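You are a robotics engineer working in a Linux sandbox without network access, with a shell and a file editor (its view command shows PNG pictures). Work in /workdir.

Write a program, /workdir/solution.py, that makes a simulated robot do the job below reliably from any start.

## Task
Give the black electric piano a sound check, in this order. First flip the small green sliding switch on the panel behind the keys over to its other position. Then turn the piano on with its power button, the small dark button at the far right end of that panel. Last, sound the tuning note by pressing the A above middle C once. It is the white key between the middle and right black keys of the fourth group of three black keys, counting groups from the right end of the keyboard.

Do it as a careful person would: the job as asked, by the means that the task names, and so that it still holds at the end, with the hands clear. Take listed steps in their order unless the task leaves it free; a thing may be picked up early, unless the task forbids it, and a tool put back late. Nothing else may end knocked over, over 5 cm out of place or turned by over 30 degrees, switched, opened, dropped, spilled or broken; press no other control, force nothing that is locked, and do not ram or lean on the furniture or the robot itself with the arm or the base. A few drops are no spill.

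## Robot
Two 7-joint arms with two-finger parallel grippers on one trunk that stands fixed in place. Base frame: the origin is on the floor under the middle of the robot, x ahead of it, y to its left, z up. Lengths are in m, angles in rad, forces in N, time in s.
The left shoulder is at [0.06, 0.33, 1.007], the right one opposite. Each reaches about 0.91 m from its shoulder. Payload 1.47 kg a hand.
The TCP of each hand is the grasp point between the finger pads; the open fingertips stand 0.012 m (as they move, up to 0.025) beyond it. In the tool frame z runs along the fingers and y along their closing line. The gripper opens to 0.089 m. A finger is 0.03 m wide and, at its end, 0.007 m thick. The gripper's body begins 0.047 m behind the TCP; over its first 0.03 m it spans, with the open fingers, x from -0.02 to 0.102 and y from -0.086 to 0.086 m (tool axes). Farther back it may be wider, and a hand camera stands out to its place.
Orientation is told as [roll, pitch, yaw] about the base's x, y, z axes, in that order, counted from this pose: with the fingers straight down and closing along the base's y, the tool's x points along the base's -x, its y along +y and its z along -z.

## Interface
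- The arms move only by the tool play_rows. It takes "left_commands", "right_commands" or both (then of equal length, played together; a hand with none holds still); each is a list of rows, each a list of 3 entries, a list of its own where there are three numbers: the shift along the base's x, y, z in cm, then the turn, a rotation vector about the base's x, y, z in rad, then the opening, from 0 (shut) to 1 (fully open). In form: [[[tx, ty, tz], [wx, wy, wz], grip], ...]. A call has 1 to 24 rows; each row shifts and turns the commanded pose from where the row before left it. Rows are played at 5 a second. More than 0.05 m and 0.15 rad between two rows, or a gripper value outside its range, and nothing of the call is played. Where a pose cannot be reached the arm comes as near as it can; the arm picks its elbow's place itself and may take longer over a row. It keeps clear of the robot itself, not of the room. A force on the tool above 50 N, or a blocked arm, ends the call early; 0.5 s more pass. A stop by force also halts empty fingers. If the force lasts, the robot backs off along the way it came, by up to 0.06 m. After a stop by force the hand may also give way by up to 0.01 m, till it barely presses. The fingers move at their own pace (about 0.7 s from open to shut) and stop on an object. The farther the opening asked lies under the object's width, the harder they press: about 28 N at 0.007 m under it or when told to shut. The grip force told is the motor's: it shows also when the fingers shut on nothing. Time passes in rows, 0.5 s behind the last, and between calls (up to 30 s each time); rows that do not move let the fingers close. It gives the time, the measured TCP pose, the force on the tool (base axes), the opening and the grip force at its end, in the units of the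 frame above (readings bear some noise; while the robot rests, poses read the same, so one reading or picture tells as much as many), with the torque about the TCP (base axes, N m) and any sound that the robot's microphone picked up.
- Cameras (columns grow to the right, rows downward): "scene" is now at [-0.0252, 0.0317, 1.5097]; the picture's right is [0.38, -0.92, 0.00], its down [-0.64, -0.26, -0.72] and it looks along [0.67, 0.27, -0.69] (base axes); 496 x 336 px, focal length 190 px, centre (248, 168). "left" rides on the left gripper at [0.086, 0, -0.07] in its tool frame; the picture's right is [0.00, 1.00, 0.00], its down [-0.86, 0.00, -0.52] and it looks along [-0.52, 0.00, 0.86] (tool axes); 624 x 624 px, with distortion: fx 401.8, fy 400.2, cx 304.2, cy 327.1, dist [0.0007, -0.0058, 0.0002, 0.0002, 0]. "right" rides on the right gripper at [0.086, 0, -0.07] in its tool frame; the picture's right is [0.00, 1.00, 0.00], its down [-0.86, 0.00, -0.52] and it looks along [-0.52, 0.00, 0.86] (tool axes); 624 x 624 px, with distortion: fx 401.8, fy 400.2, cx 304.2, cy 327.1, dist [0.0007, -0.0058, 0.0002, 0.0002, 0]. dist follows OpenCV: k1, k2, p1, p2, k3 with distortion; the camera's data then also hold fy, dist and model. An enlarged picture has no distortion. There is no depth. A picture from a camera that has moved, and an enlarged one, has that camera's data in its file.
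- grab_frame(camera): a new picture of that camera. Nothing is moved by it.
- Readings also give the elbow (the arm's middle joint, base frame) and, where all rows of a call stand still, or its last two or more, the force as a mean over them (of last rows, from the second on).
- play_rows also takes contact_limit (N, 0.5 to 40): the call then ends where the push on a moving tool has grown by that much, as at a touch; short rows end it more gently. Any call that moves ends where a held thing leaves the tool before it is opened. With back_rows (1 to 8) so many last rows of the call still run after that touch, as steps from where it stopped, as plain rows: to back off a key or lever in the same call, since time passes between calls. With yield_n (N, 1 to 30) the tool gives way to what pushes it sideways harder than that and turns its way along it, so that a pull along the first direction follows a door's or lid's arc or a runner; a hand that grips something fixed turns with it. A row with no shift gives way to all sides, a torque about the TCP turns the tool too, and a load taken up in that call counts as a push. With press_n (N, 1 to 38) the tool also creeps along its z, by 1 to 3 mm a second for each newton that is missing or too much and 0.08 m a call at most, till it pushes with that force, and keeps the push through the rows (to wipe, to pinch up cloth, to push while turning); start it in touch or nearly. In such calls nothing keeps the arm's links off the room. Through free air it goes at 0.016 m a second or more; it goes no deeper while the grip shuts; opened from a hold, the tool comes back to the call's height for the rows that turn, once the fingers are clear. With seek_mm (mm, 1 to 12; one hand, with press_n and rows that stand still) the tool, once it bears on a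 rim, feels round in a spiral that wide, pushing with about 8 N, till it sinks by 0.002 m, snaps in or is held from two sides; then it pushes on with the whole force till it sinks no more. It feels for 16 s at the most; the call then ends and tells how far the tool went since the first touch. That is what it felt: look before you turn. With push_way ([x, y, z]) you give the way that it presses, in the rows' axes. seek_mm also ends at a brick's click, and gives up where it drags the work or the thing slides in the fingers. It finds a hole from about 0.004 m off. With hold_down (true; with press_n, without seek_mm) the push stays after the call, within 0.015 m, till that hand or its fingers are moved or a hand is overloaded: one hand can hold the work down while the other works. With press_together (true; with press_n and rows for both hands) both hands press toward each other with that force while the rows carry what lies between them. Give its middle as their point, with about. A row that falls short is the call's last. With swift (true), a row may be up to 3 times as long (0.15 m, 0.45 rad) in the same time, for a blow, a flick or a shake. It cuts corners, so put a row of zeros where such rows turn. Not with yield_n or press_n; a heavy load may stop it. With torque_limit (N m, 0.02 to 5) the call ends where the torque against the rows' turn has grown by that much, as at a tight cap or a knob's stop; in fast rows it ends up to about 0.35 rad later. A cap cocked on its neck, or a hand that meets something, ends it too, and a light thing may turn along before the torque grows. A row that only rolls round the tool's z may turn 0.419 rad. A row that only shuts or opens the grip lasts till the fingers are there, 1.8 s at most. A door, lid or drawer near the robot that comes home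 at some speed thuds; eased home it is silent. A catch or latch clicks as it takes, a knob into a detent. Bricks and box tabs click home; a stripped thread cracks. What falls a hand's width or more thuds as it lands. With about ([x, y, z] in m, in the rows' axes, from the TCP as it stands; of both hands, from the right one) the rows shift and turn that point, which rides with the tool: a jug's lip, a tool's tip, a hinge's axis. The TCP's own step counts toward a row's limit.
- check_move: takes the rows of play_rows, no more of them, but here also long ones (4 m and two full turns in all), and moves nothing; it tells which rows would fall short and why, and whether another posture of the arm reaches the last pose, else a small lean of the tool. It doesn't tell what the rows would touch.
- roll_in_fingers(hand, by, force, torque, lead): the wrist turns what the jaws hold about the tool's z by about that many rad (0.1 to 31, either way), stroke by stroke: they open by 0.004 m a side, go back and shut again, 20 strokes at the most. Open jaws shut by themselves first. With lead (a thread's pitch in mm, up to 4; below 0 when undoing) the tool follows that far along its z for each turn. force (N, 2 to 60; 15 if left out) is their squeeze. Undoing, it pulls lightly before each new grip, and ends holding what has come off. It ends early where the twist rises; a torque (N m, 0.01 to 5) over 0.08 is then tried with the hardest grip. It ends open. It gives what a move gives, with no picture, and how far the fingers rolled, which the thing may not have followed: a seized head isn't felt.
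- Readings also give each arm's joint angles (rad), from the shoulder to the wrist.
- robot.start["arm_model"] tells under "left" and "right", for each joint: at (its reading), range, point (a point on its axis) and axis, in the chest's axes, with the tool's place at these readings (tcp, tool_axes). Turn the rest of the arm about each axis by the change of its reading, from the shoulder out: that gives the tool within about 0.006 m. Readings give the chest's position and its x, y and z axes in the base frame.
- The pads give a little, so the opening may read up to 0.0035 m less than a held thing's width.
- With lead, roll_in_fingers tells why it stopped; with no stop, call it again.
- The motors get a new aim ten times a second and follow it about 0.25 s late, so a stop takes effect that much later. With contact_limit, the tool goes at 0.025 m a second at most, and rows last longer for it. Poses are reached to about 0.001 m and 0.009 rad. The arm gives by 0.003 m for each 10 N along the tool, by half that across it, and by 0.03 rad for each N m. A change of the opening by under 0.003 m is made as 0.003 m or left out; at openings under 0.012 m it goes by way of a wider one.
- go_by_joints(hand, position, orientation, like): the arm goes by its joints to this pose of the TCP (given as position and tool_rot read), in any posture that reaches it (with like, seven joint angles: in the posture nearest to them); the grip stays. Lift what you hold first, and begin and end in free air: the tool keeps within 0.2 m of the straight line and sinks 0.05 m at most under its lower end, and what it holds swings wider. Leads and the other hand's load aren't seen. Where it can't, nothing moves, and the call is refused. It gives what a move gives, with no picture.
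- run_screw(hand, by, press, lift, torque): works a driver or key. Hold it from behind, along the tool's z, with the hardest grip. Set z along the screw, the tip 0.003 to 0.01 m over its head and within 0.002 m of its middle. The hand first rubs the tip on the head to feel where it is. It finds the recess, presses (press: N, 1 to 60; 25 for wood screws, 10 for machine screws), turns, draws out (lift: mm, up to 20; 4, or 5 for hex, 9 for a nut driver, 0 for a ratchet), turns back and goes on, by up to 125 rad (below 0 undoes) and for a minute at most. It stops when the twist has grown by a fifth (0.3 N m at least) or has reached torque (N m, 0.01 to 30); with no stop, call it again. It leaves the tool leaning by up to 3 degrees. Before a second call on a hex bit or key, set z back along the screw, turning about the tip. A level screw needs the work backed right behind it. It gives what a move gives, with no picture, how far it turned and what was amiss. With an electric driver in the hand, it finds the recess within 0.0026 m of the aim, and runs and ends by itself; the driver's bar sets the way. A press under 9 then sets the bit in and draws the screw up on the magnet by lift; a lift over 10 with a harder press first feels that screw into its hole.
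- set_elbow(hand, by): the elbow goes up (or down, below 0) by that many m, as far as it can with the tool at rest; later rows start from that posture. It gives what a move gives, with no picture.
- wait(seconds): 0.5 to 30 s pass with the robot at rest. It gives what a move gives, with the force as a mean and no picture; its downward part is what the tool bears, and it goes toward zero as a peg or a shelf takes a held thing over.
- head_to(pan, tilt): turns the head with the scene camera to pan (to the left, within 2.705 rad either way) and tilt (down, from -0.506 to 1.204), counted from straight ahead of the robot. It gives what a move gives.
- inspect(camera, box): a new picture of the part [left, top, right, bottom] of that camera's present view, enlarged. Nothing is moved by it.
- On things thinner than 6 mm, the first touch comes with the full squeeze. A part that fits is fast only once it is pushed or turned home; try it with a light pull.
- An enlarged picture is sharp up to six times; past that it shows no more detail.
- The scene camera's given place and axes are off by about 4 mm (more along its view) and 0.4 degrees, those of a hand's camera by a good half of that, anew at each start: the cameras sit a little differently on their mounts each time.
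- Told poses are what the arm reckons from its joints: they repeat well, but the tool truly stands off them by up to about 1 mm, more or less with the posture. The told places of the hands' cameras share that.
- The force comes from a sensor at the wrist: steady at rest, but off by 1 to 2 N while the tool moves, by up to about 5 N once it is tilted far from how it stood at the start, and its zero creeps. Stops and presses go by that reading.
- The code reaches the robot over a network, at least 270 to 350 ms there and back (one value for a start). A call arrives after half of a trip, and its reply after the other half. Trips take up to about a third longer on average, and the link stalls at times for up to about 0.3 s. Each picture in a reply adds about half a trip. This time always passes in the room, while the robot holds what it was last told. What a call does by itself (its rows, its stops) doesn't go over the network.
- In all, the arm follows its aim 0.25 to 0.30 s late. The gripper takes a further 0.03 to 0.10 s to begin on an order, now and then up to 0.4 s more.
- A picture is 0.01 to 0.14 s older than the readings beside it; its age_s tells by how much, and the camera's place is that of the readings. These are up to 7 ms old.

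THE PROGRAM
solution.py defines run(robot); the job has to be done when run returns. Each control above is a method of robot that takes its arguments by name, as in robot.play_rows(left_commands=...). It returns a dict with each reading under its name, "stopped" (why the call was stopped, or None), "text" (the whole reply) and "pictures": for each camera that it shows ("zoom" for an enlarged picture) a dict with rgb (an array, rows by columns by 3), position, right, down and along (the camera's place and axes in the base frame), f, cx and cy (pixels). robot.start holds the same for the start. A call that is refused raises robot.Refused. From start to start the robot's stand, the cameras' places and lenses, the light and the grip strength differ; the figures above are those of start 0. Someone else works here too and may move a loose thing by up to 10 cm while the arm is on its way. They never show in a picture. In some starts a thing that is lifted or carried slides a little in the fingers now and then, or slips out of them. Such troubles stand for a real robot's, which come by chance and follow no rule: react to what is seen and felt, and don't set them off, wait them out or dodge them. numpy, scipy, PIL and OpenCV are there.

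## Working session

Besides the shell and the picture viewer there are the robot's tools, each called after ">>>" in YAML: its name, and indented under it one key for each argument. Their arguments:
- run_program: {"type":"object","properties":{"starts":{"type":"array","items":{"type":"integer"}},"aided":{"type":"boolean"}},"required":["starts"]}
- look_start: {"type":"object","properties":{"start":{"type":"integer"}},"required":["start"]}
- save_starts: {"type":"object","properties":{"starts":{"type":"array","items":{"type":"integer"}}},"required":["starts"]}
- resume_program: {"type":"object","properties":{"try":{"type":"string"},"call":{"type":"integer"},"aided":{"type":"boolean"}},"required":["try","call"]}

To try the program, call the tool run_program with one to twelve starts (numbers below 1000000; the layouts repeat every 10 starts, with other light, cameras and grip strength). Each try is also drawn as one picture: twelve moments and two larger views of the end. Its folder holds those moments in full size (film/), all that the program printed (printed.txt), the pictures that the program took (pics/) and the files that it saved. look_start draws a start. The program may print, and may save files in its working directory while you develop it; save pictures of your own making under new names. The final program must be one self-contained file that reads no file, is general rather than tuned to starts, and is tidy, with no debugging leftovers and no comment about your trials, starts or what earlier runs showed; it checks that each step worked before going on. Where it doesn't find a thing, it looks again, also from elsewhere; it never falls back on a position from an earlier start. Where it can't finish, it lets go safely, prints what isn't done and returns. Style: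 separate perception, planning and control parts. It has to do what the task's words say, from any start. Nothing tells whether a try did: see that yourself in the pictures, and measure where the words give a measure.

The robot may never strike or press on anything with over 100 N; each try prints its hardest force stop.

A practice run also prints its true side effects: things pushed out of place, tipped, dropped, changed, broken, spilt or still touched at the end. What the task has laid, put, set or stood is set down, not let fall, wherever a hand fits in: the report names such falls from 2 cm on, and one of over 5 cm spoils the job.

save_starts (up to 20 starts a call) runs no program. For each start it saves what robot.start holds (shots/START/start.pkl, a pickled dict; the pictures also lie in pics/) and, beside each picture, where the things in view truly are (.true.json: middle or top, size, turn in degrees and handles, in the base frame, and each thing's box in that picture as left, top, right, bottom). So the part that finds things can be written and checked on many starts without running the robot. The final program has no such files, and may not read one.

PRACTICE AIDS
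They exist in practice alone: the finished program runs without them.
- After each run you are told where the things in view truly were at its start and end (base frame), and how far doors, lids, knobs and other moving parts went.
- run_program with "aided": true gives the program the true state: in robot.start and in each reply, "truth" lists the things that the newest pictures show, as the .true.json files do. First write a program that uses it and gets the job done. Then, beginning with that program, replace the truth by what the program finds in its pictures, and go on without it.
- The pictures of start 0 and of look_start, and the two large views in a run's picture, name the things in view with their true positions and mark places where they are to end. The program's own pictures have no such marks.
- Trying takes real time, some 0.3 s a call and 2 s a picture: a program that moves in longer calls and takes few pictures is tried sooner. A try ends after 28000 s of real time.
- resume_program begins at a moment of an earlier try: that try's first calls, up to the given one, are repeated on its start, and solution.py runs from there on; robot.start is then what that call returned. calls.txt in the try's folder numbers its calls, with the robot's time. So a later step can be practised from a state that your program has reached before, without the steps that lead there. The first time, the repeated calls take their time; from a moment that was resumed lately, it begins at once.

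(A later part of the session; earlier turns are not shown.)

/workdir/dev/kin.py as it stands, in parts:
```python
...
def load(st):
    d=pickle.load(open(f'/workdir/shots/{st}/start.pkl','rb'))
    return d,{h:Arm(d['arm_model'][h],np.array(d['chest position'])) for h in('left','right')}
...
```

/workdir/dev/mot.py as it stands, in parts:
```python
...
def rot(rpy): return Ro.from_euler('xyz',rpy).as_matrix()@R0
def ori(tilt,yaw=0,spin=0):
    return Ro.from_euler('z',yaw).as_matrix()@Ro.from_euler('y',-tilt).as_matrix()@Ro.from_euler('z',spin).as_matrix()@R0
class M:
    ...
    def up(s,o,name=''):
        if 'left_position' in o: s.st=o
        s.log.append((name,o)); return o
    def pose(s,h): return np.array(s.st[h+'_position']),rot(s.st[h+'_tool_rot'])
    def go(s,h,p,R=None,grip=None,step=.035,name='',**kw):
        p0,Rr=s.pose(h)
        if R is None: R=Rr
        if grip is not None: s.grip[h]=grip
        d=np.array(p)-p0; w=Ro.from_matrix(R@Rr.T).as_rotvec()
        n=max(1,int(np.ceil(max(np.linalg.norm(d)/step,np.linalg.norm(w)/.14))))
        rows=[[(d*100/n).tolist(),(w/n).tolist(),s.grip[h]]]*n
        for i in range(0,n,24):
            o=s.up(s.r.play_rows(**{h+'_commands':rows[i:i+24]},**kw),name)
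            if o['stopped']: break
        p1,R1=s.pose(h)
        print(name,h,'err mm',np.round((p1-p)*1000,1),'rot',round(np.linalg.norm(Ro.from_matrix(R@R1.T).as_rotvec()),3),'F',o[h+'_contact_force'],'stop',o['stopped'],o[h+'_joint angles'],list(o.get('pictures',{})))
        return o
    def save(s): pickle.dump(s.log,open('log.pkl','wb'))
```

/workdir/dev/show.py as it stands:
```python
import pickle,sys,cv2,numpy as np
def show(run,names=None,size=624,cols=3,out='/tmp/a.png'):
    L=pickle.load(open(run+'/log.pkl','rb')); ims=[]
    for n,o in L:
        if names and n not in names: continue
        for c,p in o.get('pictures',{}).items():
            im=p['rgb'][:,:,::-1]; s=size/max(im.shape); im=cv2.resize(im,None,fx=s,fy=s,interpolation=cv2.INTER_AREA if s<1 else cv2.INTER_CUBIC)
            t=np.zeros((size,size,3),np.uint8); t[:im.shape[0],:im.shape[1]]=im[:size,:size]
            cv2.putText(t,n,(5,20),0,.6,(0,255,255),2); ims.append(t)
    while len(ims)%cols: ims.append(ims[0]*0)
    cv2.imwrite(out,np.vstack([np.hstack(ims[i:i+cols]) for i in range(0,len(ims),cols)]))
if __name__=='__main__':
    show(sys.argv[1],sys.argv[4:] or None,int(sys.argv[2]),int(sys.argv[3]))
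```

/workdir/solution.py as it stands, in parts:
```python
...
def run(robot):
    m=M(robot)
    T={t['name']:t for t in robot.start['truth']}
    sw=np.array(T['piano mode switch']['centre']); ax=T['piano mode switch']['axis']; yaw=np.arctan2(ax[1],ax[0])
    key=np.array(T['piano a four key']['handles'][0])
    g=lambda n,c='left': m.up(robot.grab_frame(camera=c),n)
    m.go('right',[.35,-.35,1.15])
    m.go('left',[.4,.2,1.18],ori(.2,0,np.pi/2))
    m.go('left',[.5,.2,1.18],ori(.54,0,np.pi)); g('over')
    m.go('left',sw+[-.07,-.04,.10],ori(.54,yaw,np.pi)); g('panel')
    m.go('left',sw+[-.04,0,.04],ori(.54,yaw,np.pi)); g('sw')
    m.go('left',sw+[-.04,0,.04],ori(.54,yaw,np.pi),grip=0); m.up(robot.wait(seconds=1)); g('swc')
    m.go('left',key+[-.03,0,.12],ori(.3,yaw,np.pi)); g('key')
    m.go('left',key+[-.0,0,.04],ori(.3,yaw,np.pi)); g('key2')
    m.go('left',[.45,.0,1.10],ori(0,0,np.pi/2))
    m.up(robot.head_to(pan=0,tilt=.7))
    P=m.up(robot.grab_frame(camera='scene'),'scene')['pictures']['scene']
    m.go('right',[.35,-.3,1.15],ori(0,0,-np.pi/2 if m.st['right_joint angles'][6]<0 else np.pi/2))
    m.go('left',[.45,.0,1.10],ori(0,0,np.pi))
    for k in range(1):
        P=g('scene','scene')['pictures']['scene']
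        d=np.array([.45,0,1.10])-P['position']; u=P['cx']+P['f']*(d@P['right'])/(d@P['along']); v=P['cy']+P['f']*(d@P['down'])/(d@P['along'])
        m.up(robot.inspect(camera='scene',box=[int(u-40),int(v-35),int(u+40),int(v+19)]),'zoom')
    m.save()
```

View /tmp/a.png

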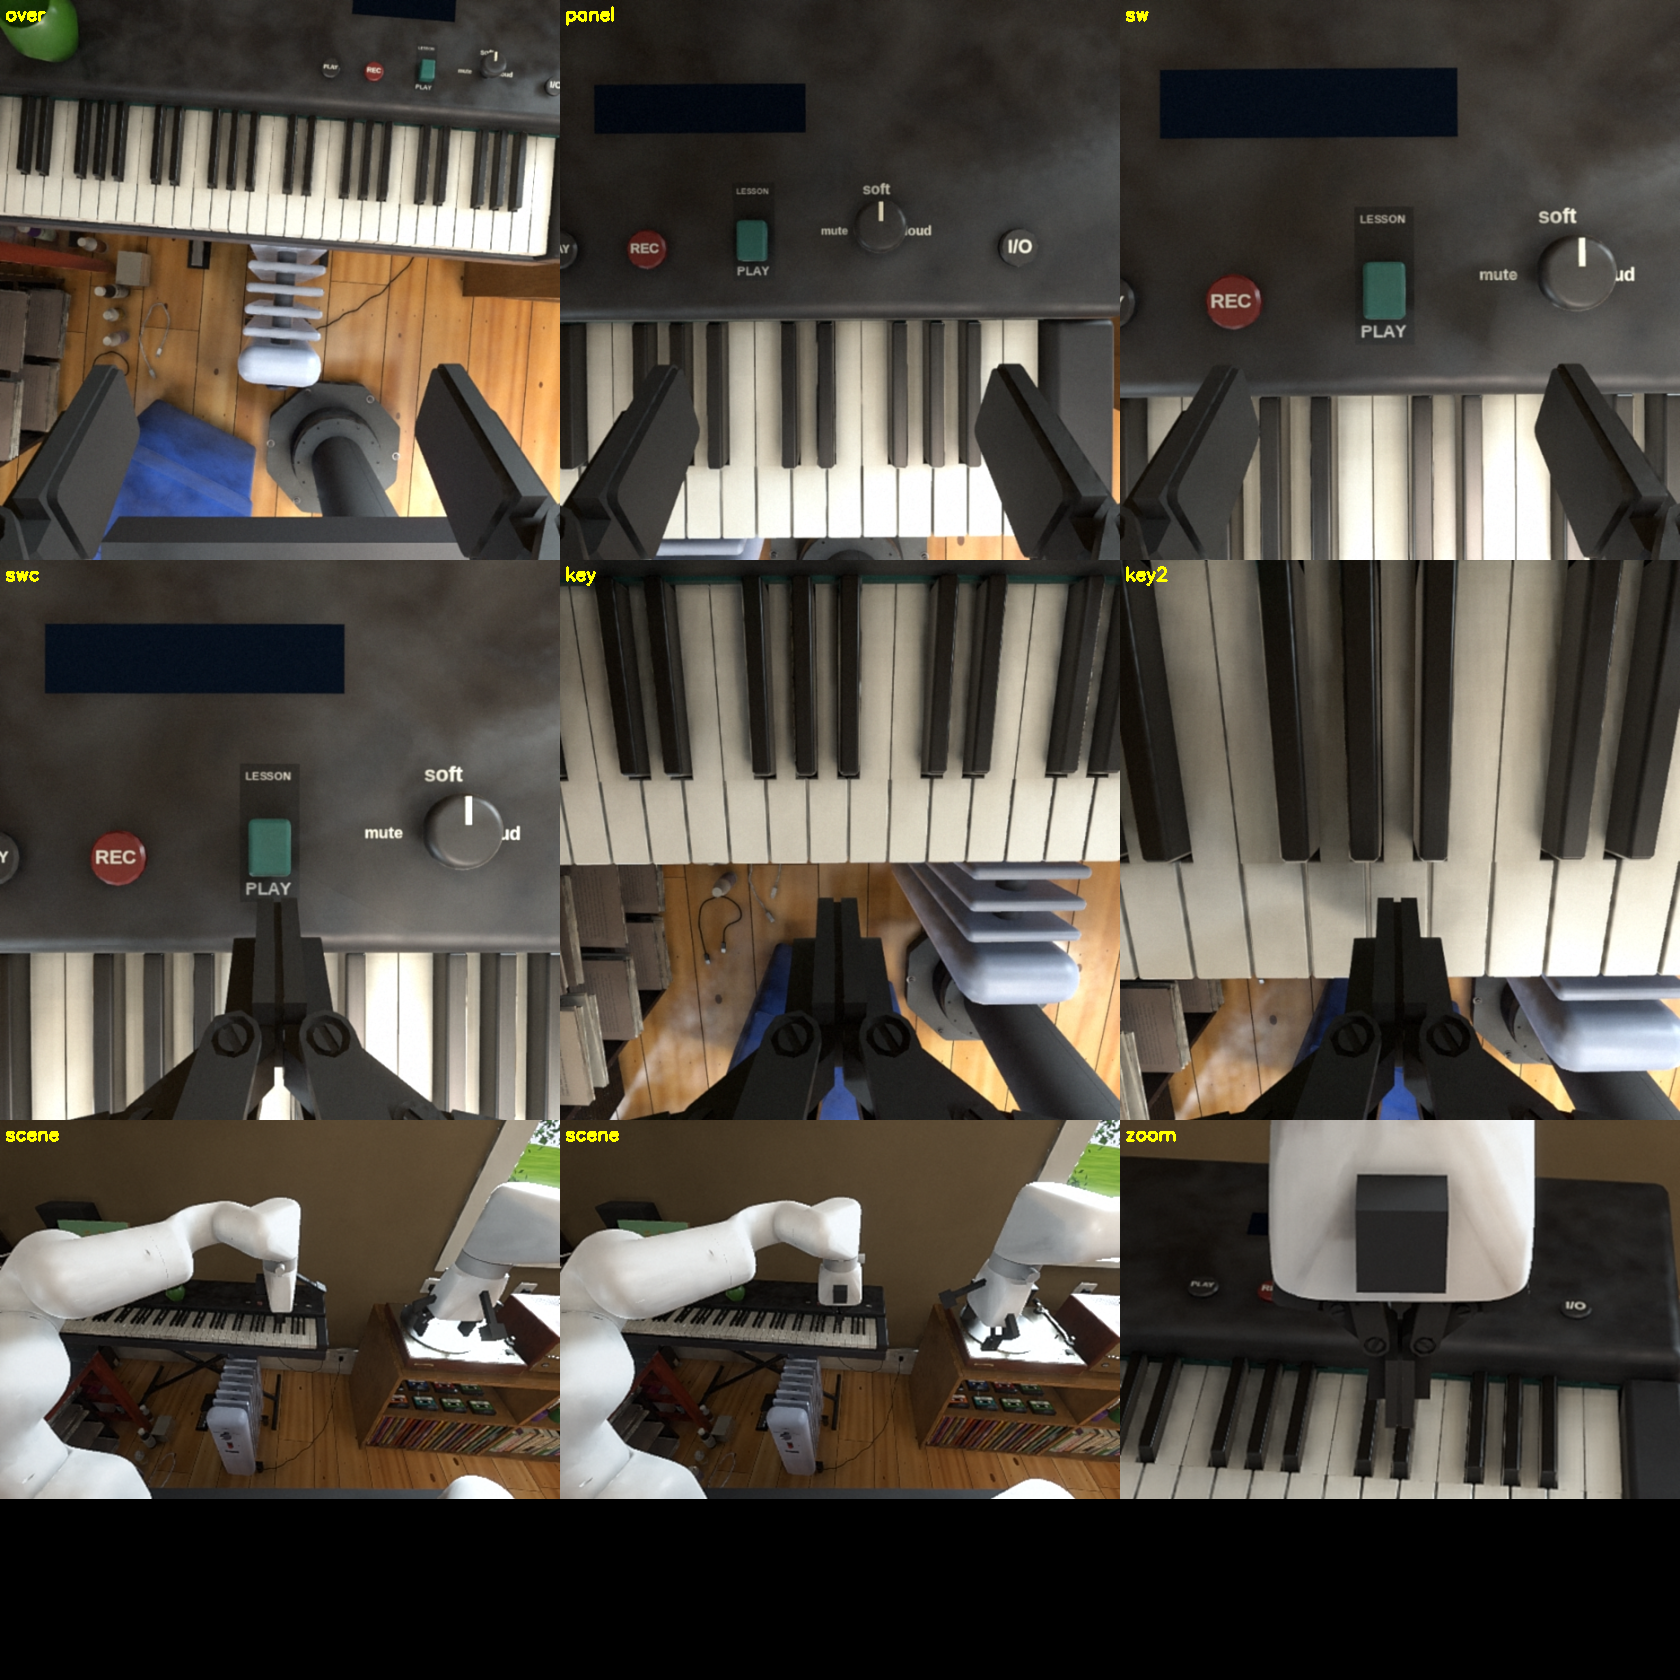

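```bash
cd /workdir; ls runs; cat > dev/geo.py <<'E'
import numpy as np, cv2
def proj(P,X):
    d=np.asarray(X,float)-P['position']; z=d@P['along']; x=d@P['right']/z; y=d@P['down']/z
    k=P.get('dist')
    if k is not None:
        r2=x*x+y*y; g=1+k[0]*r2+k[1]*r2**2+k[4]*r2**3
        x,y=x*g+2*k[2]*x*y+k[3]*(r2+2*x*x), y*g+k[2]*(r2+2*y*y)+2*k[3]*x*y
    return np.stack([P['cx']+P['f']*x,P['cy']+P.get('fy',P['f'])*y],-1)
def rect(P,o,yaw,ur,vr,res):
    # u: along piano's depth (x), v: to the left (y); picture: up=+u, right=-v
    a=np.array([np.cos(yaw),np.sin(yaw),0]); b=np.array([-np.sin(yaw),np.cos(yaw),0])
    U=np.arange(ur[1],ur[0],-res); V=np.arange(vr[1],vr[0],-res)
    X=o+U[:,None,None]*a+V[None,:,None]*b
    m=proj(P,X).astype(np.float32)
    return cv2.remap(P['rgb'],m[...,0],m[...,1],cv2.INTER_CUBIC),U,V
E
python - <<'E'
import sys; sys.path.insert(0,'dev')
import pickle,numpy as np,cv2,json
from geo import *
from mot import rot
L=pickle.load(open('runs/003_start4/log.pkl','rb'))
D={n:o for n,o in L if o.get('pictures')}
print(D['swc'].keys())
T={t['name']:t for t in D['sw']['truth']}
sw=np.array(T['piano mode switch']['centre']); ax=T['piano mode switch']['axis']; yaw=np.arctan2(ax[1],ax[0])
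def grid(im,U,V,step=.01):
    im=np.ascontiguousarray(im[:,:,::-1]); res=U[0]-U[1]
    for u in np.arange(np.ceil(U[-1]/step),U[0]/step)*step:
        y=int(round((U[0]-u)/res)); cv2.line(im,(0,y),(12,y),(0,255,255),1); cv2.putText(im,'%d'%round(u*1000),(14,y+4),0,.35,(0,255,255),1)
    for v in np.arange(np.ceil(V[-1]/step),V[0]/step)*step:
        x=int(round((V[0]-v)/res)); cv2.line(im,(x,0),(x,12),(0,255,255),1); cv2.putText(im,'%d'%round(v*1000),(x-10,24),0,.35,(0,255,255),1)
    return im
a=grid(*rect(D['panel']['pictures']['left'],np.r_[sw[:2],.862],yaw,(-.06,.10),(-.21,.11),.00025))
cv2.imwrite('/tmp/a.png',a)
# finger outline in tool coordinates (face x=+0.015)
o=D['key2']; P=o['pictures']['left']
k=[o2 for n,o2 in L if 'left_position' in o2]
print([ (n,'left_position' in o2) for n,o2 in L][:20])
E
```

```text
002_start3
003_start4
dict_keys(['stopped', 'text', 'taken', 'truth', 'pictures'])
[('', True), ('', True), ('', True), ('over', False), ('', True), ('panel', False), ('', True), ('sw', False), ('', True), ('', True), ('swc', False), ('', True), ('key', False), ('', True), ('key2', False), ('', True), ('', True), ('scene', False), ('', True), ('', True)]
```

View /tmp/a.png

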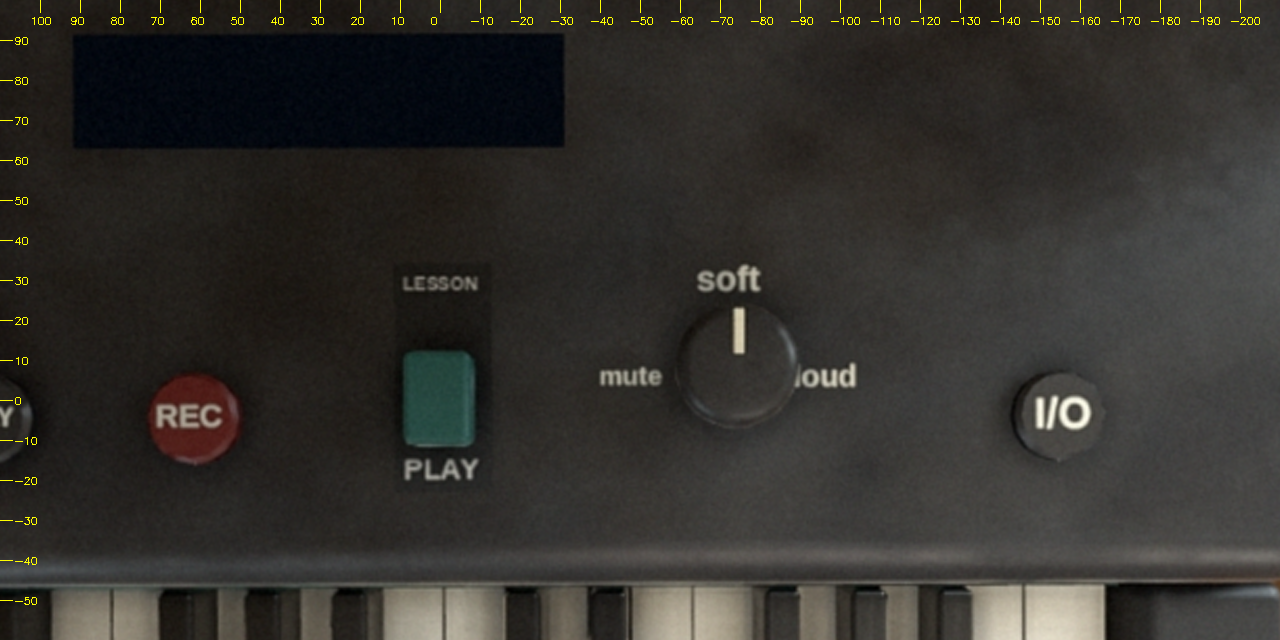

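```bash
cd /workdir; python - <<'E'
import sys; sys.path.insert(0,'dev')
import pickle,numpy as np,cv2,json
from geo import *
from mot import rot
L=pickle.load(open('runs/003_start4/log.pkl','rb'))
D={};last=None
for n,o in L:
    if 'left_position' in o: last=o
    if o.get('pictures'): D[n]=(o,last)
print(D['sw'][0]['taken'],D['sw'][0]['text'])
def grid(im,U,V,step=.01):
    im=np.ascontiguousarray(im[:,:,::-1]); res=U[0]-U[1]
    for u in np.arange(np.ceil(U[-1]/step),U[0]/step)*step:
        y=int(round((U[0]-u)/res)); cv2.line(im,(0,y),(12,y),(0,0,255),1); cv2.putText(im,'%d'%round(u*1000),(14,y+4),0,.35,(0,0,255),1)
    for v in np.arange(np.ceil(V[-1]/step),V[0]/step)*step:
        x=int(round((V[0]-v)/res)); cv2.line(im,(x,0),(x,12),(0,0,255),1); cv2.putText(im,'%d'%round(v*1000),(x-10,24),0,.35,(0,0,255),1)
    return im
o,l=D['key2']; P=o['pictures']['left']; p=np.array(l['left_position']); R=rot(l['left_tool_rot'])
print('cam in tool',R.T@(P['position']-p), R.T@P['along'],R.T@P['right'])
U=np.arange(.035,-.03,-.000125);V=np.arange(.025,-.025,-.000125)
X=p+R[:,0]*.015+U[:,None,None]*R[:,2]-V[None,:,None]*R[:,1]
m=proj(P,X).astype(np.float32); im=cv2.remap(P['rgb'],m[...,0],m[...,1],cv2.INTER_CUBIC)
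im=(255*(im/255.)**.5).astype(np.uint8)
a=grid(im,U,V,.005)
T={t['name']:t for t in D['key'][0]['truth']}
k=T['piano a four key']; h=np.array(k['handles'][0]); yaw=np.arctan2(k['axis'][0],-k['axis'][1])
b=grid(*rect(D['key'][0]['pictures']['left'],h,yaw,(-.04,.142),(-.14,.14),.00035))
print(a.shape,b.shape)
n=min(len(a),len(b)); cv2.imwrite('/tmp/a.png',np.hstack([a[:n],b[:n]]))
allT={}
for n,(o,l) in D.items():
    for t in o['truth']: allT[t['name']]=t
A=np.array([np.cos(yaw),np.sin(yaw),0]); B=np.array([-np.sin(yaw),np.cos(yaw),0])
for n,t in sorted(allT.items(),key=lambda x:x[1]['centre'][1]):
    d=np.array(t.get('handles',[t['centre']])[0])-h; print(n[6:],np.round([d@A*1000,d@B*1000,d[2]*1000]),end='; ')
E
```

```text
 taken
cam in tool [ 0.08492794  0.00010183 -0.070429  ] [-5.17140149e-01  7.83644429e-04  8.55934467e-01] [ 8.60343231e-04  1.00002133e+00 -4.55692734e-04]
(520, 400, 3) (520, 801, 3)
power button [ 166. -520.   36.]; b seven key [   0. -517.    0.]; a sharp seven key [  51. -505.   12.]; a seven key [   0. -494.    0.]; g sharp seven key [  52. -481.   12.]; g seven key [   0. -469.    0.]; f sharp seven key [  52. -457.   12.]; volume dial [ 177. -440.   47.]; f seven key [   1. -446.    0.]; e seven key [   1. -422.    0.]; d sharp seven key [  51. -411.   12.]; d seven key [  -0. -399.    0.]; c sharp seven key [  51. -387.   12.]; mode switch [ 170. -371.   39.]; c seven key [  -0. -375.    0.]; b six key [   0. -352.    0.]; a sharp six key [  51. -340.   12.]; a six key [   0. -329.    0.]; record button [ 166. -311.   36.]; g sharp six key [  51. -317.   12.]; g six key [   0. -305.    0.]; f sharp six key [  52. -294.   12.]; f six key [   0. -282.    0.]; replay button [ 166. -261.   36.]; e six key [  -0. -258.    0.]; d sharp six key [  51.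 -247.   12.]; d six key [  -0. -235.    0.]; c sharp six key [  51. -223.   12.]; c six key [  -0. -211.    0.]; b five key [  -0. -188.    0.]; a sharp five key [  51. -175.   12.]; a five key [   0. -165.    0.]; g five key [   0. -140.    0.]; f five key [   0. -117.    0.]; e five key [ -1. -93.   0.]; d sharp five key [ 51. -82.  12.]; d five key [ -0. -70.   0.]; c sharp five key [ 51. -58.  12.]; c five key [ -0. -47.   0.]; b four key [ -0. -23.   0.]; a sharp four key [ 51. -11.  12.]; a four key [0. 0. 0.]; g sharp four key [51. 12. 12.]; g four key [ 0. 24.  0.]; f sharp four key [50. 35. 12.]; f four key [ 0. 47.  0.]; e four key [-1. 71.  0.]; d sharp four key [51. 82. 12.]; d four key [-1. 94.  0.]; 
```

View /tmp/a.png

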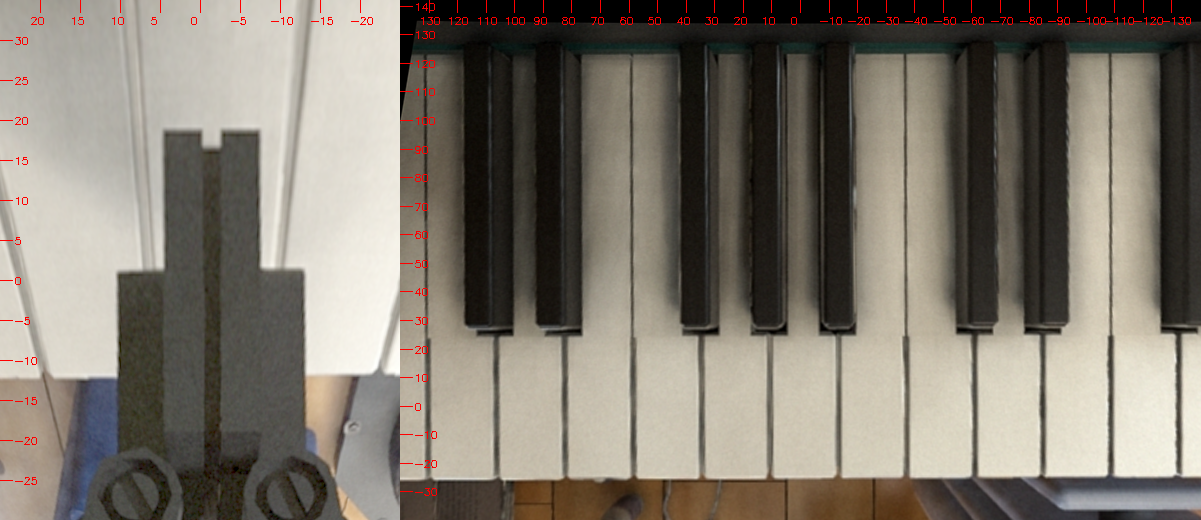

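```bash
cd /workdir; cat dev/mot.py > solution.py; cat >> solution.py <<'E'
def run(robot):
    import sys,io,contextlib
    buf=io.StringIO()
    with contextlib.redirect_stdout(buf): exp(robot)
    open('out.txt','w').write(buf.getvalue())
def exp(robot):
    m=M(robot)
    g=lambda n,c='left': m.up(robot.grab_frame(camera=c),n)
    m.go('right',[.35,-.35,1.15])
    m.go('left',[.4,.2,1.18],ori(.2,0,np.pi/2))
    m.go('left',[.55,.1,1.15],ori(.7,0,np.pi)); o=g('over')
    T={t['name']:t for t in robot.start['truth']+o['truth']}
    sw=np.array(T['piano mode switch']['centre']); ax=T['piano mode switch']['axis']; yaw=np.arctan2(ax[1],ax[0])
    key=np.array(T['piano a four key']['handles'][0]); bt=np.array(T['piano power button']['handles'][0])
    A=np.array([np.cos(yaw),np.sin(yaw),0]); Z=np.array([0,0,1.])
    def off(R): return R@np.array([-.015,0,.019])
    def tip():
        p,R=m.pose('left'); return p+off(R)
    def step(d,n=1,ref=sw,hold=0,**kw):
        o=m.up(robot.play_rows(left_commands=[[(np.array(d)*100).tolist(),[0,0,0],0]]*n+[[[0,0,0],[0,0,0],0]]*hold,**kw))
        t=tip(); print('  along %.1f z %.1f'%((t-ref)@A*1000,t[2]*1000),'F',o['left_contact_force'],o['left_torque'],o['stopped'],{k:v for k,v in o.items() if k not in robot.start and k!='truth'},[(t['name'][6:],t['now']) for t in o.get('truth',[]) if abs(t.get('now',0))>1e-4])
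        return o
    R=ori(.5,yaw,np.pi)
    m.go('left',sw-A*.033+Z*.03-off(R),R,grip=0); g('sw')
    step([0,0,0]);step([0,0,0])
    o=step(-Z*.003,15,contact_limit=3); print(o['text'])
    step([0,0,0]);step([0,0,0])
    step(Z*.0015); g('sw')
    for i in range(30):
        o=step(A*.001)
        if abs(o['left_contact_force'][0])>18: break
    g('sw')
    step(-A*.005+Z*.01,3); g('sw')
    R=ori(.7,-.5,np.pi)
    m.go('left',bt+Z*.04-off(R),R); g('bt')
    m.go('left',bt+Z*.004-off(R),R)
    for i in range(20):
        o=step(-Z*.0007,ref=bt)
        if abs(o['left_contact_force'][2])>18: break
    o=step(Z*.01,3); print(o['text']); g('bt')
    m.go('left',sw+[-.07,-.04,.10],ori(.54,yaw,np.pi)); g('panel')
    R=ori(.2,yaw,np.pi)
    m.go('left',key+Z*.1-off(R),R)
    m.go('left',key-A*.012+Z*.004-off(R),R); g('key')
    for i in range(20):
        o=step(-Z*.0012,ref=key)
        if abs(o['left_contact_force'][2])>10: break
    g('key')
    o=step(Z*.01,5); print(o['text']); g('key')
    m.save()
E
```

```text
(no output)
```

>>> run_program:
  starts: [3]
  aided: true

```text
start 3: the program ran to its end; ended at 114 s after 91 calls; force stops 0; side effects: none; picture: runs/004_start3/film.png
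truly, at the start (base frame, m): piano mode switch middle [0.718, 0.091, 0.867], slid to 0.0 (shut 0.0, open 0.012); piano power button middle [0.706, -0.059, 0.864], slid to -0.0 (shut 0.0, open 0.002); piano a four key middle [0.604, 0.469, 0.82], turned to -0.0 degrees (shut 0.0, open 2.0); piano a seven key middle [0.577, -0.024, 0.82], turned to -0.0 degrees (shut 0.0, open 2.0); piano g seven key middle [0.578, -0.001, 0.82], turned to -0.0 degrees (shut 0.0, open 2.0); piano b seven key middle [0.583, -0.05, 0.82], turned to -0.0 degrees (shut 0.0, open 2.0); piano c eight key middle [0.587, -0.072, 0.82], turned to -0.0 degrees (shut 0.0, open 2.0); piano f seven key middle [0.588, 0.024, 0.82], turned to -0.0 degrees (shut 0.0, open 2.0); piano a sharp seven key middle [0.616, -0.038, 0.827], turned to -0.0 degrees (shut 0.0, open 2.0); piano g sharp seven key middle [0.617, -0.014, 0.827], turned to -0.0 degrees (shut 0.0, open 2.0); piano f sharp seven key middle [0.618, 0.009, 0.827], turned to -0.0 degrees (shut 0.0, open 2.0); piano e seven key middle [0.589, 0.044, 0.82], turned to -0.0 degrees (shut 0.0, open 2.0); piano d seven key middle [0.582, 0.07, 0.82], turned to -0.0 degrees (shut 0.0, open 2.0); piano d sharp seven key middle [0.621, 0.056, 0.827], turned to -0.0 degrees (shut 0.0, open 2.0); piano c seven key middle [0.591, 0.095, 0.82], turned to -0.0 degrees (shut 0.0, open 2.0); piano c sharp seven key middle [0.622, 0.079, 0.827], turned to -0.0 degrees (shut 0.0, open 2.0)
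truly, at the end (base frame, m): piano mode switch middle [0.73, 0.09, 0.867], slid to 0.012 (shut 0.0, open 0.012); piano a four key middle [0.604, 0.469, 0.82], turned to -0.0 degrees (shut 0.0, open 2.0); piano g four key middle [0.605, 0.492, 0.82], turned to -0.0 degrees (shut 0.0, open 2.0); piano b four key middle [0.611, 0.443, 0.82], turned to -0.0 degrees (shut 0.0, open 2.0); piano f four key middle [0.615, 0.517, 0.82], turned to -0.0 degrees (shut 0.0, open 2.0); piano c five key middle [0.609, 0.423, 0.82], turned to -0.0 degrees (shut 0.0, open 2.0); piano g sharp four key middle [0.644, 0.478, 0.827], turned to -0.0 degrees (shut 0.0, open 2.0); piano a sharp four key middle [0.643, 0.455, 0.827], turned to -0.0 degrees (shut 0.0, open 2.0); piano f sharp four key middle [0.645, 0.502, 0.827], turned to -0.0 degrees (shut 0.0, open 2.0); piano e four key middle [0.616, 0.537, 0.82], turned to -0.0 degrees (shut 0.0, open 2.0); piano d five key middle [0.6, 0.398, 0.82], turned to -0.0 degrees (shut 0.0, open 2.0); piano c sharp five key middle [0.64, 0.408, 0.827], turned to -0.0 degrees (shut 0.0, open 2.0); piano d four key middle [0.609, 0.563, 0.82], turned to -0.0 degrees (shut 0.0, open 2.0); piano d sharp four key middle [0.648, 0.549, 0.827], turned to -0.0 degrees (shut 0.0, open 2.0); piano e five key middle [0.607, 0.373, 0.82], turned to -0.0 degrees (shut 0.0, open 2.0); piano d sharp five key middle [0.639, 0.384, 0.827], turned to -0.0 degrees (shut 0.0, open 2.0)
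truly, parts that move: piano mode switch slides from 0 (shut) to 12 (open) mm: 0 at the start, 0 to 12 on the way, 12 at the end; piano power button slides from 0 (shut) to 2 (open) mm: -0 at the start, -0 to 2 on the way, -0 at the end; piano a four key turns from 0 (shut) to 2 (open) degrees: -0 at the start, -0 to 2 on the way, -0 at the end; piano a seven key turns from 0 (shut) to 2 (open) degrees: -0 at the start, -0 to -0 on the way, -0 at the end; piano g seven key turns from 0 (shut) to 2 (open) degrees: -0 at the start, -0 to -0 on the way, -0 at the end; piano b seven key turns from 0 (shut) to 2 (open) degrees: -0 at the start, -0 to -0 on the way, -0 at the end; piano c eight key turns from 0 (shut) to 2 (open) degrees: -0 at the start, -0 to -0 on the way, -0 at the end; piano f seven key turns from 0 (shut) to 2 (open) degrees: -0 at the start, -0 to -0 on the way, -0 at the end
```

```bash
cd /workdir; R=$(ls -d runs/* | tail -1); grep -v -E "^(right_|chest|head|left_(width|finger|joint|elbow|tool|torque))" $R/out.txt | cut -c1-220; python dev/show.py $R 400 4
```

```text
 right err mm [-0.1  1.2 -0.3] rot 0.0 F [0.0, 0.2, 0.2] stop None [0.36, -0.613, -0.262, 2.035, -0.15, 1.702, -3.018] []
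 left err mm [ 0.1 -0.4 -0.4] rot 0.004 F [-0.6, 0.1, -0.3] stop None [0.628, -0.478, -0.14, 1.927, -0.161, 1.515, -1.08] []
 left err mm [ 0.7 -0.4 -0.3] rot 0.009 F [-1.1, -0.1, -0.6] stop None [0.251, -0.227, 0.262, 2.019, -0.408, 0.754, 0.749] []
 left err mm [ 0.   0.9 -0.6] rot 0.008 F [-1.0, 0.1, -1.0] stop None [0.206, 0.454, 0.202, 1.751, -0.497, 0.518, 0.695] []
  along -33.1 z 897.0 F [-0.5, 0.0, -0.5] [0.01, -0.09, 0.0] None {'left_mean force': [-0.54, -0.01, -0.38], 'right_mean force': [-0.15, 0.23, 0.06], "left joints allow a turn about the tool's z of": [4.014, -3.316]} [('
  along -33.1 z 896.9 F [-0.5, 0.1, -0.3] [-0.01, -0.06, -0.01] None {'left_mean force': [-0.55, -0.01, -0.38], 'right_mean force': [-0.15, 0.25, 0.01], "left joints allow a turn about the tool's z of": [4.014, -3.316]} 
  along -33.3 z 867.7 F [-0.7, -0.5, 0.3] [0.07, -0.07, 0.04] stopped in row 12 (left hand): the force on the tool changed by as much as was asked; the commanded pose now lies on the row's line, as far along as the tool 
clock: 19.6
left_position: [0.689, 0.0928, 0.8915]
left_contact_force: [-0.7, -0.5, 0.3]
left joints allow a turn about the tool's z of: [4.014, -3.316]
stopped in row 12 (left hand): the force on the tool changed by as much as was asked; the commanded pose now lies on the row's line, as far along as the tool got
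  along -33.3 z 867.7 F [-0.5, -0.2, -0.2] [0.03, -0.05, 0.01] None {'left_mean force': [-0.69, -0.17, 0.14], 'right_mean force': [-0.11, 0.22, -0.02], "left joints allow a turn about the tool's z of": [4.014, -3.316]} [
  along -33.2 z 867.7 F [-0.7, -0.3, 0.0] [0.04, -0.06, 0.02] None {'left_mean force': [-0.63, -0.18, -0.04], 'right_mean force': [-0.09, 0.25, -0.03], "left joints allow a turn about the tool's z of": [4.014, -3.316]} [
  along -33.2 z 868.9 F [-0.6, -0.1, -0.1] [0.03, -0.06, 0.01] None {"left joints allow a turn about the tool's z of": [4.014, -3.316]} [('volume dial', 90.0)]
  along -32.4 z 868.5 F [-0.8, -0.2, -0.4] [0.03, -0.1, 0.01] None {"left joints allow a turn about the tool's z of": [4.014, -3.316]} [('volume dial', 90.0)]
  along -31.2 z 869.2 F [-1.0, -0.3, -0.1] [0.05, -0.13, 0.02] None {"left joints allow a turn about the tool's z of": [4.014, -3.316]} [('volume dial', 90.0)]
  along -30.3 z 869.3 F [-0.6, -0.2, -0.1] [0.03, -0.05, 0.01] None {"left joints allow a turn about the tool's z of": [4.014, -3.316]} [('volume dial', 90.0)]
  along -28.7 z 869.3 F [-0.5, -0.2, -0.5] [0.04, -0.07, 0.01] None {"left joints allow a turn about the tool's z of": [4.014, -3.316]} [('volume dial', 90.0)]
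  along -27.9 z 869.5 F [-1.1, -0.2, -0.1] [0.02, -0.1, 0.01] None {"left joints allow a turn about the tool's z of": [4.014, -3.316]} [('volume dial', 90.0)]
  along -27.3 z 869.7 F [-1.5, -0.2, 0.6] [0.04, -0.04, 0.0] None {"left joints allow a turn about the tool's z of": [4.014, -3.316]} [('volume dial', 90.0)]
  along -27.2 z 869.6 F [-3.1, 0.1, 2.0] [0.0, -0.05, -0.01] None {"left joints allow a turn about the tool's z of": [4.014, -3.316]} [('volume dial', 90.0)]
  along -26.6 z 869.6 F [-5.2, 0.9, 2.9] [0.04, 0.0, 0.01] None {"left joints allow a turn about the tool's z of": [4.014, -3.316]} [('mode switch', 0.0007), ('volume dial', 90.0)]
  along -25.6 z 869.9 F [-4.5, 0.8, 2.6] [0.03, -0.01, 0.0] None {"left joints allow a turn about the tool's z of": [4.014, -3.316]} [('mode switch', 0.0015), ('volume dial', 90.0)]
  along -24.6 z 869.8 F [-3.7, 0.4, 2.9] [0.03, -0.02, 0.01] None {"left joints allow a turn about the tool's z of": [4.014, -3.316]} [('mode switch', 0.0027), ('volume dial', 90.0)]
  along -22.8 z 869.8 F [-2.8, 0.5, 2.9] [-0.01, -0.07, -0.01] None {"left joints allow a turn about the tool's z of": [4.014, -3.316]} [('mode switch', 0.0044), ('volume dial', 90.0)]
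  along -22.6 z 869.8 F [-2.6, 0.0, 2.5] [-0.03, -0.05, -0.02] None {"left joints allow a turn about the tool's z of": [4.014, -3.316]} [('mode switch', 0.0045), ('volume dial', 90.0)]
  along -21.6 z 869.9 F [-2.9, -0.3, 2.6] [-0.01, -0.07, -0.03] None {"left joints allow a turn about the tool's z of": [4.014, -3.316]} [('mode switch', 0.0057), ('volume dial', 90.0)]
  along -20.0 z 869.6 F [-2.5, -0.3, 2.6] [-0.01, -0.01, -0.03] None {"left joints allow a turn about the tool's z of": [4.014, -3.316]} [('mode switch', 0.007), ('volume dial', 90.0)]
  along -18.7 z 870.1 F [-2.4, -0.7, 2.5] [-0.03, -0.04, -0.03] None {"left joints allow a turn about the tool's z of": [4.014, -3.316]} [('mode switch', 0.0083), ('volume dial', 90.0)]
  along -18.3 z 869.9 F [-1.7, -0.7, 2.1] [-0.02, -0.06, -0.03] None {"left joints allow a turn about the tool's z of": [4.014, -3.316]} [('mode switch', 0.0091), ('volume dial', 90.0)]
  along -16.1 z 869.4 F [-1.0, -0.5, 2.0] [-0.04, -0.04, -0.03] None {"left joints allow a turn about the tool's z of": [4.014, -3.316], 'heard': 'click'} [('mode switch', 0.012), ('volume dial', 90.0)]
  along -16.1 z 869.4 F [-0.6, -0.6, 1.5] [0.01, -0.06, 0.0] None {"left joints allow a turn about the tool's z of": [4.014, -3.316]} [('mode switch', 0.012), ('volume dial', 90.0)]
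  along -15.0 z 869.8 F [-4.1, 0.6, 1.8] [0.02, -0.01, 0.0] None {"left joints allow a turn about the tool's z of": [4.014, -3.316]} [('mode switch', 0.012), ('volume dial', 90.0)]
  along -15.0 z 869.7 F [-5.4, 0.4, 2.4] [-0.01, -0.01, -0.01] None {"left joints allow a turn about the tool's z of": [4.014, -3.316]} [('mode switch', 0.012), ('volume dial', 90.0)]
  along -13.9 z 870.6 F [-6.4, 0.9, 3.2] [0.03, 0.01, 0.01] None {"left joints allow a turn about the tool's z of": [4.014, -3.316]} [('mode switch', 0.012), ('volume dial', 90.0)]
  along -13.6 z 870.6 F [-5.5, 0.7, 2.5] [-0.03, -0.02, -0.01] None {"left joints allow a turn about the tool's z of": [4.014, -3.316]} [('mode switch', 0.012), ('volume dial', 90.0)]
  along -12.5 z 871.1 F [-6.2, 1.0, 3.4] [-0.04, -0.01, -0.04] None {"left joints allow a turn about the tool's z of": [4.014, -3.316]} [('mode switch', 0.012), ('volume dial', 90.0)]
  along -12.4 z 871.0 F [-8.6, 1.1, 4.3] [0.02, 0.04, 0.0] None {"left joints allow a turn about the tool's z of": [4.014, -3.316]} [('mode switch', 0.012), ('volume dial', 90.0)]
  along -11.5 z 871.6 F [-10.2, 1.7, 5.7] [0.05, 0.06, 0.03] None {"left joints allow a turn about the tool's z of": [4.014, -3.316]} [('mode switch', 0.012), ('volume dial', 90.0)]
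  along -11.1 z 871.8 F [-10.0, 0.8, 5.3] [0.05, 0.09, 0.02] None {"left joints allow a turn about the tool's z of": [4.014, -3.316]} [('mode switch', 0.012), ('volume dial', 90.0)]
  along -10.2 z 872.3 F [-12.6, 2.0, 7.2] [0.08, 0.14, 0.02] None {"left joints allow a turn about the tool's z of": [4.014, -3.316]} [('mode switch', 0.012), ('volume dial', 90.0)]
  along -9.6 z 872.7 F [-12.4, 1.3, 7.2] [0.06, 0.18, 0.0] None {"left joints allow a turn about the tool's z of": [4.014, -3.316]} [('mode switch', 0.012), ('volume dial', 90.0)]
  along -8.9 z 872.7 F [-13.6, 1.5, 8.0] [0.1, 0.23, 0.03] None {"left joints allow a turn about the tool's z of": [4.014, -3.316]} [('mode switch', 0.012), ('volume dial', 90.0)]
  along -8.2 z 873.1 F [-14.9, 1.7, 8.8] [0.07, 0.24, 0.02] None {"left joints allow a turn about the tool's z of": [4.014, -3.316]} [('mode switch', 0.012), ('volume dial', 90.0)]
  along -18.3 z 898.7 F [-0.7, -0.1, -0.6] [0.03, -0.1, 0.01] None {"left joints allow a turn about the tool's z of": [4.014, -3.316]} [('mode switch', 0.012), ('volume dial', 90.0)]
 left err mm [ 0.3 -1.   0.8] rot 0.007 F [-0.6, 0.3, -0.1] stop None [0.291, 0.66, 0.29, 1.546, -0.574, 0.284, 0.459] []
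 left err mm [-0.3  0.1  0.4] rot 0.007 F [-1.2, 0.0, 2.2] stop None [0.307, 0.712, 0.253, 1.562, -0.597, 0.213, 0.478] []
  along -0.4 z 870.4 F [-0.7, -0.2, 2.5] [0.03, -0.02, 0.05] None {"left joints allow a turn about the tool's z of": [3.84, -3.665]} [('mode switch', 0.012), ('power button', 0.0006), ('volume dial', 90.0)]
  along -0.4 z 870.0 F [-0.8, 0.3, 3.2] [0.03, 0.02, 0.03] None {"left joints allow a turn about the tool's z of": [3.84, -3.665], 'heard': 'click'} [('mode switch', 0.012), ('power button', 0.001), ('volume dial', 90.0)
  along -0.1 z 869.2 F [-1.0, 0.4, 3.9] [0.03, 0.01, 0.04] None {"left joints allow a turn about the tool's z of": [3.84, -3.665]} [('mode switch', 0.012), ('power button', 0.0017), ('volume dial', 90.0)]
  along -0.0 z 869.0 F [-1.4, 0.4, 4.1] [0.04, -0.01, 0.04] None {"left joints allow a turn about the tool's z of": [3.84, -3.665]} [('mode switch', 0.012), ('power button', 0.0018), ('volume dial', 90.0)]
  along -0.0 z 868.9 F [-1.3, 0.4, 4.4] [0.06, 0.01, 0.05] None {"left joints allow a turn about the tool's z of": [3.84, -3.665]} [('mode switch', 0.012), ('power button', 0.0019), ('volume dial', 90.0)]
  along -0.0 z 868.8 F [-1.8, 0.9, 5.3] [0.04, 0.01, 0.03] None {"left joints allow a turn about the tool's z of": [3.84, -3.665]} [('mode switch', 0.012), ('power button', 0.002), ('volume dial', 90.0)]
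  along -0.0 z 868.8 F [-1.8, 0.9, 5.4] [0.05, 0.01, 0.04] None {"left joints allow a turn about the tool's z of": [3.84, -3.665]} [('mode switch', 0.012), ('power button', 0.002), ('volume dial', 90.0)]
  along -0.0 z 868.7 F [-2.4, 1.2, 6.8] [0.07, 0.05, 0.04] None {"left joints allow a turn about the tool's z of": [3.84, -3.665]} [('mode switch', 0.012), ('power button', 0.002), ('volume dial', 90.0)]
  along -0.1 z 868.7 F [-3.0, 1.7, 7.5] [0.05, 0.01, 0.04] None {"left joints allow a turn about the tool's z of": [3.84, -3.665]} [('mode switch', 0.012), ('power button', 0.002), ('volume dial', 90.0)]
  along -0.1 z 868.7 F [-3.0, 1.5, 7.6] [0.08, 0.03, 0.05] None {"left joints allow a turn about the tool's z of": [3.84, -3.665]} [('mode switch', 0.012), ('power button', 0.002), ('volume dial', 90.0)]
  along -0.3 z 868.7 F [-3.6, 1.9, 8.8] [0.09, 0.04, 0.06] None {"left joints allow a turn about the tool's z of": [3.84, -3.665]} [('mode switch', 0.012), ('power button', 0.002), ('volume dial', 90.0)]
  along -0.3 z 868.7 F [-3.8, 2.4, 9.6] [0.07, 0.07, 0.03] None {"left joints allow a turn about the tool's z of": [3.84, -3.665]} [('mode switch', 0.012), ('power button', 0.002), ('volume dial', 90.0)]
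  along -0.3 z 868.7 F [-3.9, 2.1, 9.6] [0.1, 0.06, 0.05] None {"left joints allow a turn about the tool's z of": [3.84, -3.665]} [('mode switch', 0.012), ('power button', 0.002), ('volume dial', 90.0)]
  along -0.3 z 868.7 F [-4.6, 2.7, 10.6] [0.09, 0.06, 0.04] None {"left joints allow a turn about the tool's z of": [3.84, -3.665]} [('mode switch', 0.012), ('power button', 0.002), ('volume dial', 90.0)]
  along -0.2 z 868.6 F [-5.1, 3.0, 11.8] [0.11, 0.08, 0.05] None {"left joints allow a turn about the tool's z of": [3.84, -3.665]} [('mode switch', 0.012), ('power button', 0.002), ('volume dial', 90.0)]
  along -0.2 z 868.6 F [-5.0, 2.8, 11.8] [0.14, 0.08, 0.06] None {"left joints allow a turn about the tool's z of": [3.84, -3.665]} [('mode switch', 0.012), ('power button', 0.002), ('volume dial', 90.0)]
  along -0.3 z 868.6 F [-5.8, 3.5, 12.7] [0.1, 0.07, 0.05] None {"left joints allow a turn about the tool's z of": [3.84, -3.665]} [('mode switch', 0.012), ('power button', 0.002), ('volume dial', 90.0)]
  along -0.3 z 868.6 F [-6.3, 4.0, 13.8] [0.12, 0.09, 0.05] None {"left joints allow a turn about the tool's z of": [3.84, -3.665]} [('mode switch', 0.012), ('power button', 0.002), ('volume dial', 90.0)]
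  along -0.3 z 868.6 F [-6.2, 3.8, 13.8] [0.14, 0.09, 0.06] None {"left joints allow a turn about the tool's z of": [3.84, -3.665]} [('mode switch', 0.012), ('power button', 0.002), ('volume dial', 90.0)]
  along -0.3 z 868.6 F [-6.9, 4.3, 14.6] [0.12, 0.07, 0.05] None {"left joints allow a turn about the tool's z of": [3.84, -3.665]} [('mode switch', 0.012), ('power button', 0.002), ('volume dial', 90.0)]
  along -5.6 z 884.3 F [-0.4, -0.2, -0.2] [0.03, -0.04, 0.05] None {"left joints allow a turn about the tool's z of": [3.84, -3.665]} [('mode switch', 0.012), ('volume dial', 90.0)]
clock: 88.3
left_position: [0.7044, -0.058, 0.9085]
left_contact_force: [-0.4, -0.2, -0.2]
left joints allow a turn about the tool's z of: [3.84, -3.665]
 left err mm [ 0.7 -0.6  1. ] rot 0.007 F [-0.7, -0.2, -0.4] stop None [0.36, 0.316, 0.138, 1.824, -0.506, 0.555, 0.801] []
 left err mm [-0.7 -0.2 -0.4] rot 0.006 F [-0.5, -0.5, -0.9] stop None [-0.22, 0.11, -0.068, 2.011, 0.096, 0.84, -0.394] []
 left err mm [0.4 0.7 0.8] rot 0.005 F [-1.0, -0.4, 1.6] stop None [-0.227, 0.223, -0.061, 2.162, 0.14, 0.576, -0.447] []
  along -11.9 z 833.7 F [-0.5, -0.2, 1.7] [0.05, 0.0, 0.0] None {"left joints allow a turn about the tool's z of": [3.316, -3.665]} [('mode switch', 0.012), ('a four key', 0.5)]
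  along -11.9 z 832.0 F [-0.4, -0.4, 1.7] [0.07, 0.0, 0.01] None {"left joints allow a turn about the tool's z of": [3.316, -3.665]} [('mode switch', 0.012), ('a four key', 0.7)]
  along -11.9 z 830.9 F [-0.4, -0.2, 1.9] [0.05, -0.03, 0.0] None {"left joints allow a turn about the tool's z of": [3.316, -3.665]} [('mode switch', 0.012), ('a four key', 1.0)]
  along -11.9 z 830.5 F [-0.1, -0.4, 1.8] [0.07, -0.01, 0.01] None {"left joints allow a turn about the tool's z of": [3.316, -3.665]} [('mode switch', 0.012), ('a four key', 1.1)]
  along -11.8 z 828.7 F [0.4, -0.3, 1.9] [0.07, 0.01, 0.01] None {"left joints allow a turn about the tool's z of": [3.491, -3.665], 'heard': 'click'} [('mode switch', 0.012), ('a four key', 1.4)]
  along -12.0 z 827.3 F [0.2, -0.4, 2.2] [0.1, 0.0, 0.01] None {"left joints allow a turn about the tool's z of": [3.491, -3.665]} [('mode switch', 0.012), ('a four key', 1.7)]
  along -11.9 z 826.1 F [-0.3, -0.2, 2.3] [0.04, -0.05, 0.0] None {"left joints allow a turn about the tool's z of": [3.491, -4.014]} [('mode switch', 0.012), ('a four key', 1.9)]
  along -12.0 z 825.6 F [-0.8, -0.6, 3.7] [0.07, 0.01, 0.02] None {"left joints allow a turn about the tool's z of": [3.491, -4.189]} [('mode switch', 0.012), ('a four key', 2.0)]
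  along -12.0 z 825.6 F [-0.9, -0.6, 4.2] [0.05, 0.04, 0.02] None {"left joints allow a turn about the tool's z of": [3.491, -4.189]} [('mode switch', 0.012), ('a four key', 2.0)]
  along -11.9 z 825.5 F [-2.6, -1.1, 7.2] [0.05, 0.1, 0.01] None {"left joints allow a turn about the tool's z of": [3.491, -4.189]} [('mode switch', 0.012), ('a four key', 2.0)]
  along -11.9 z 825.4 F [-3.6, -1.3, 9.6] [0.02, 0.13, 0.01] None {"left joints allow a turn about the tool's z of": [3.491, -4.189]} [('mode switch', 0.012), ('a four key', 2.0)]
  along -11.9 z 825.4 F [-4.3, -1.5, 11.1] [0.01, 0.19, 0.02] None {"left joints allow a turn about the tool's z of": [3.491, -4.189]} [('mode switch', 0.012), ('a four key', 2.0)]
  along -180.9 z 869.2 F [-0.1, -0.1, -0.2] [0.02, -0.01, 0.0] None {"left joints allow a turn about the tool's z of": [2.618, -3.491]} [('mode switch', 0.012)]
clock: 113.0
left_position: [0.567, 0.4719, 0.8907]
left_contact_force: [-0.1, -0.1, -0.2]
left joints allow a turn about the tool's z of: [2.618, -3.491]
```

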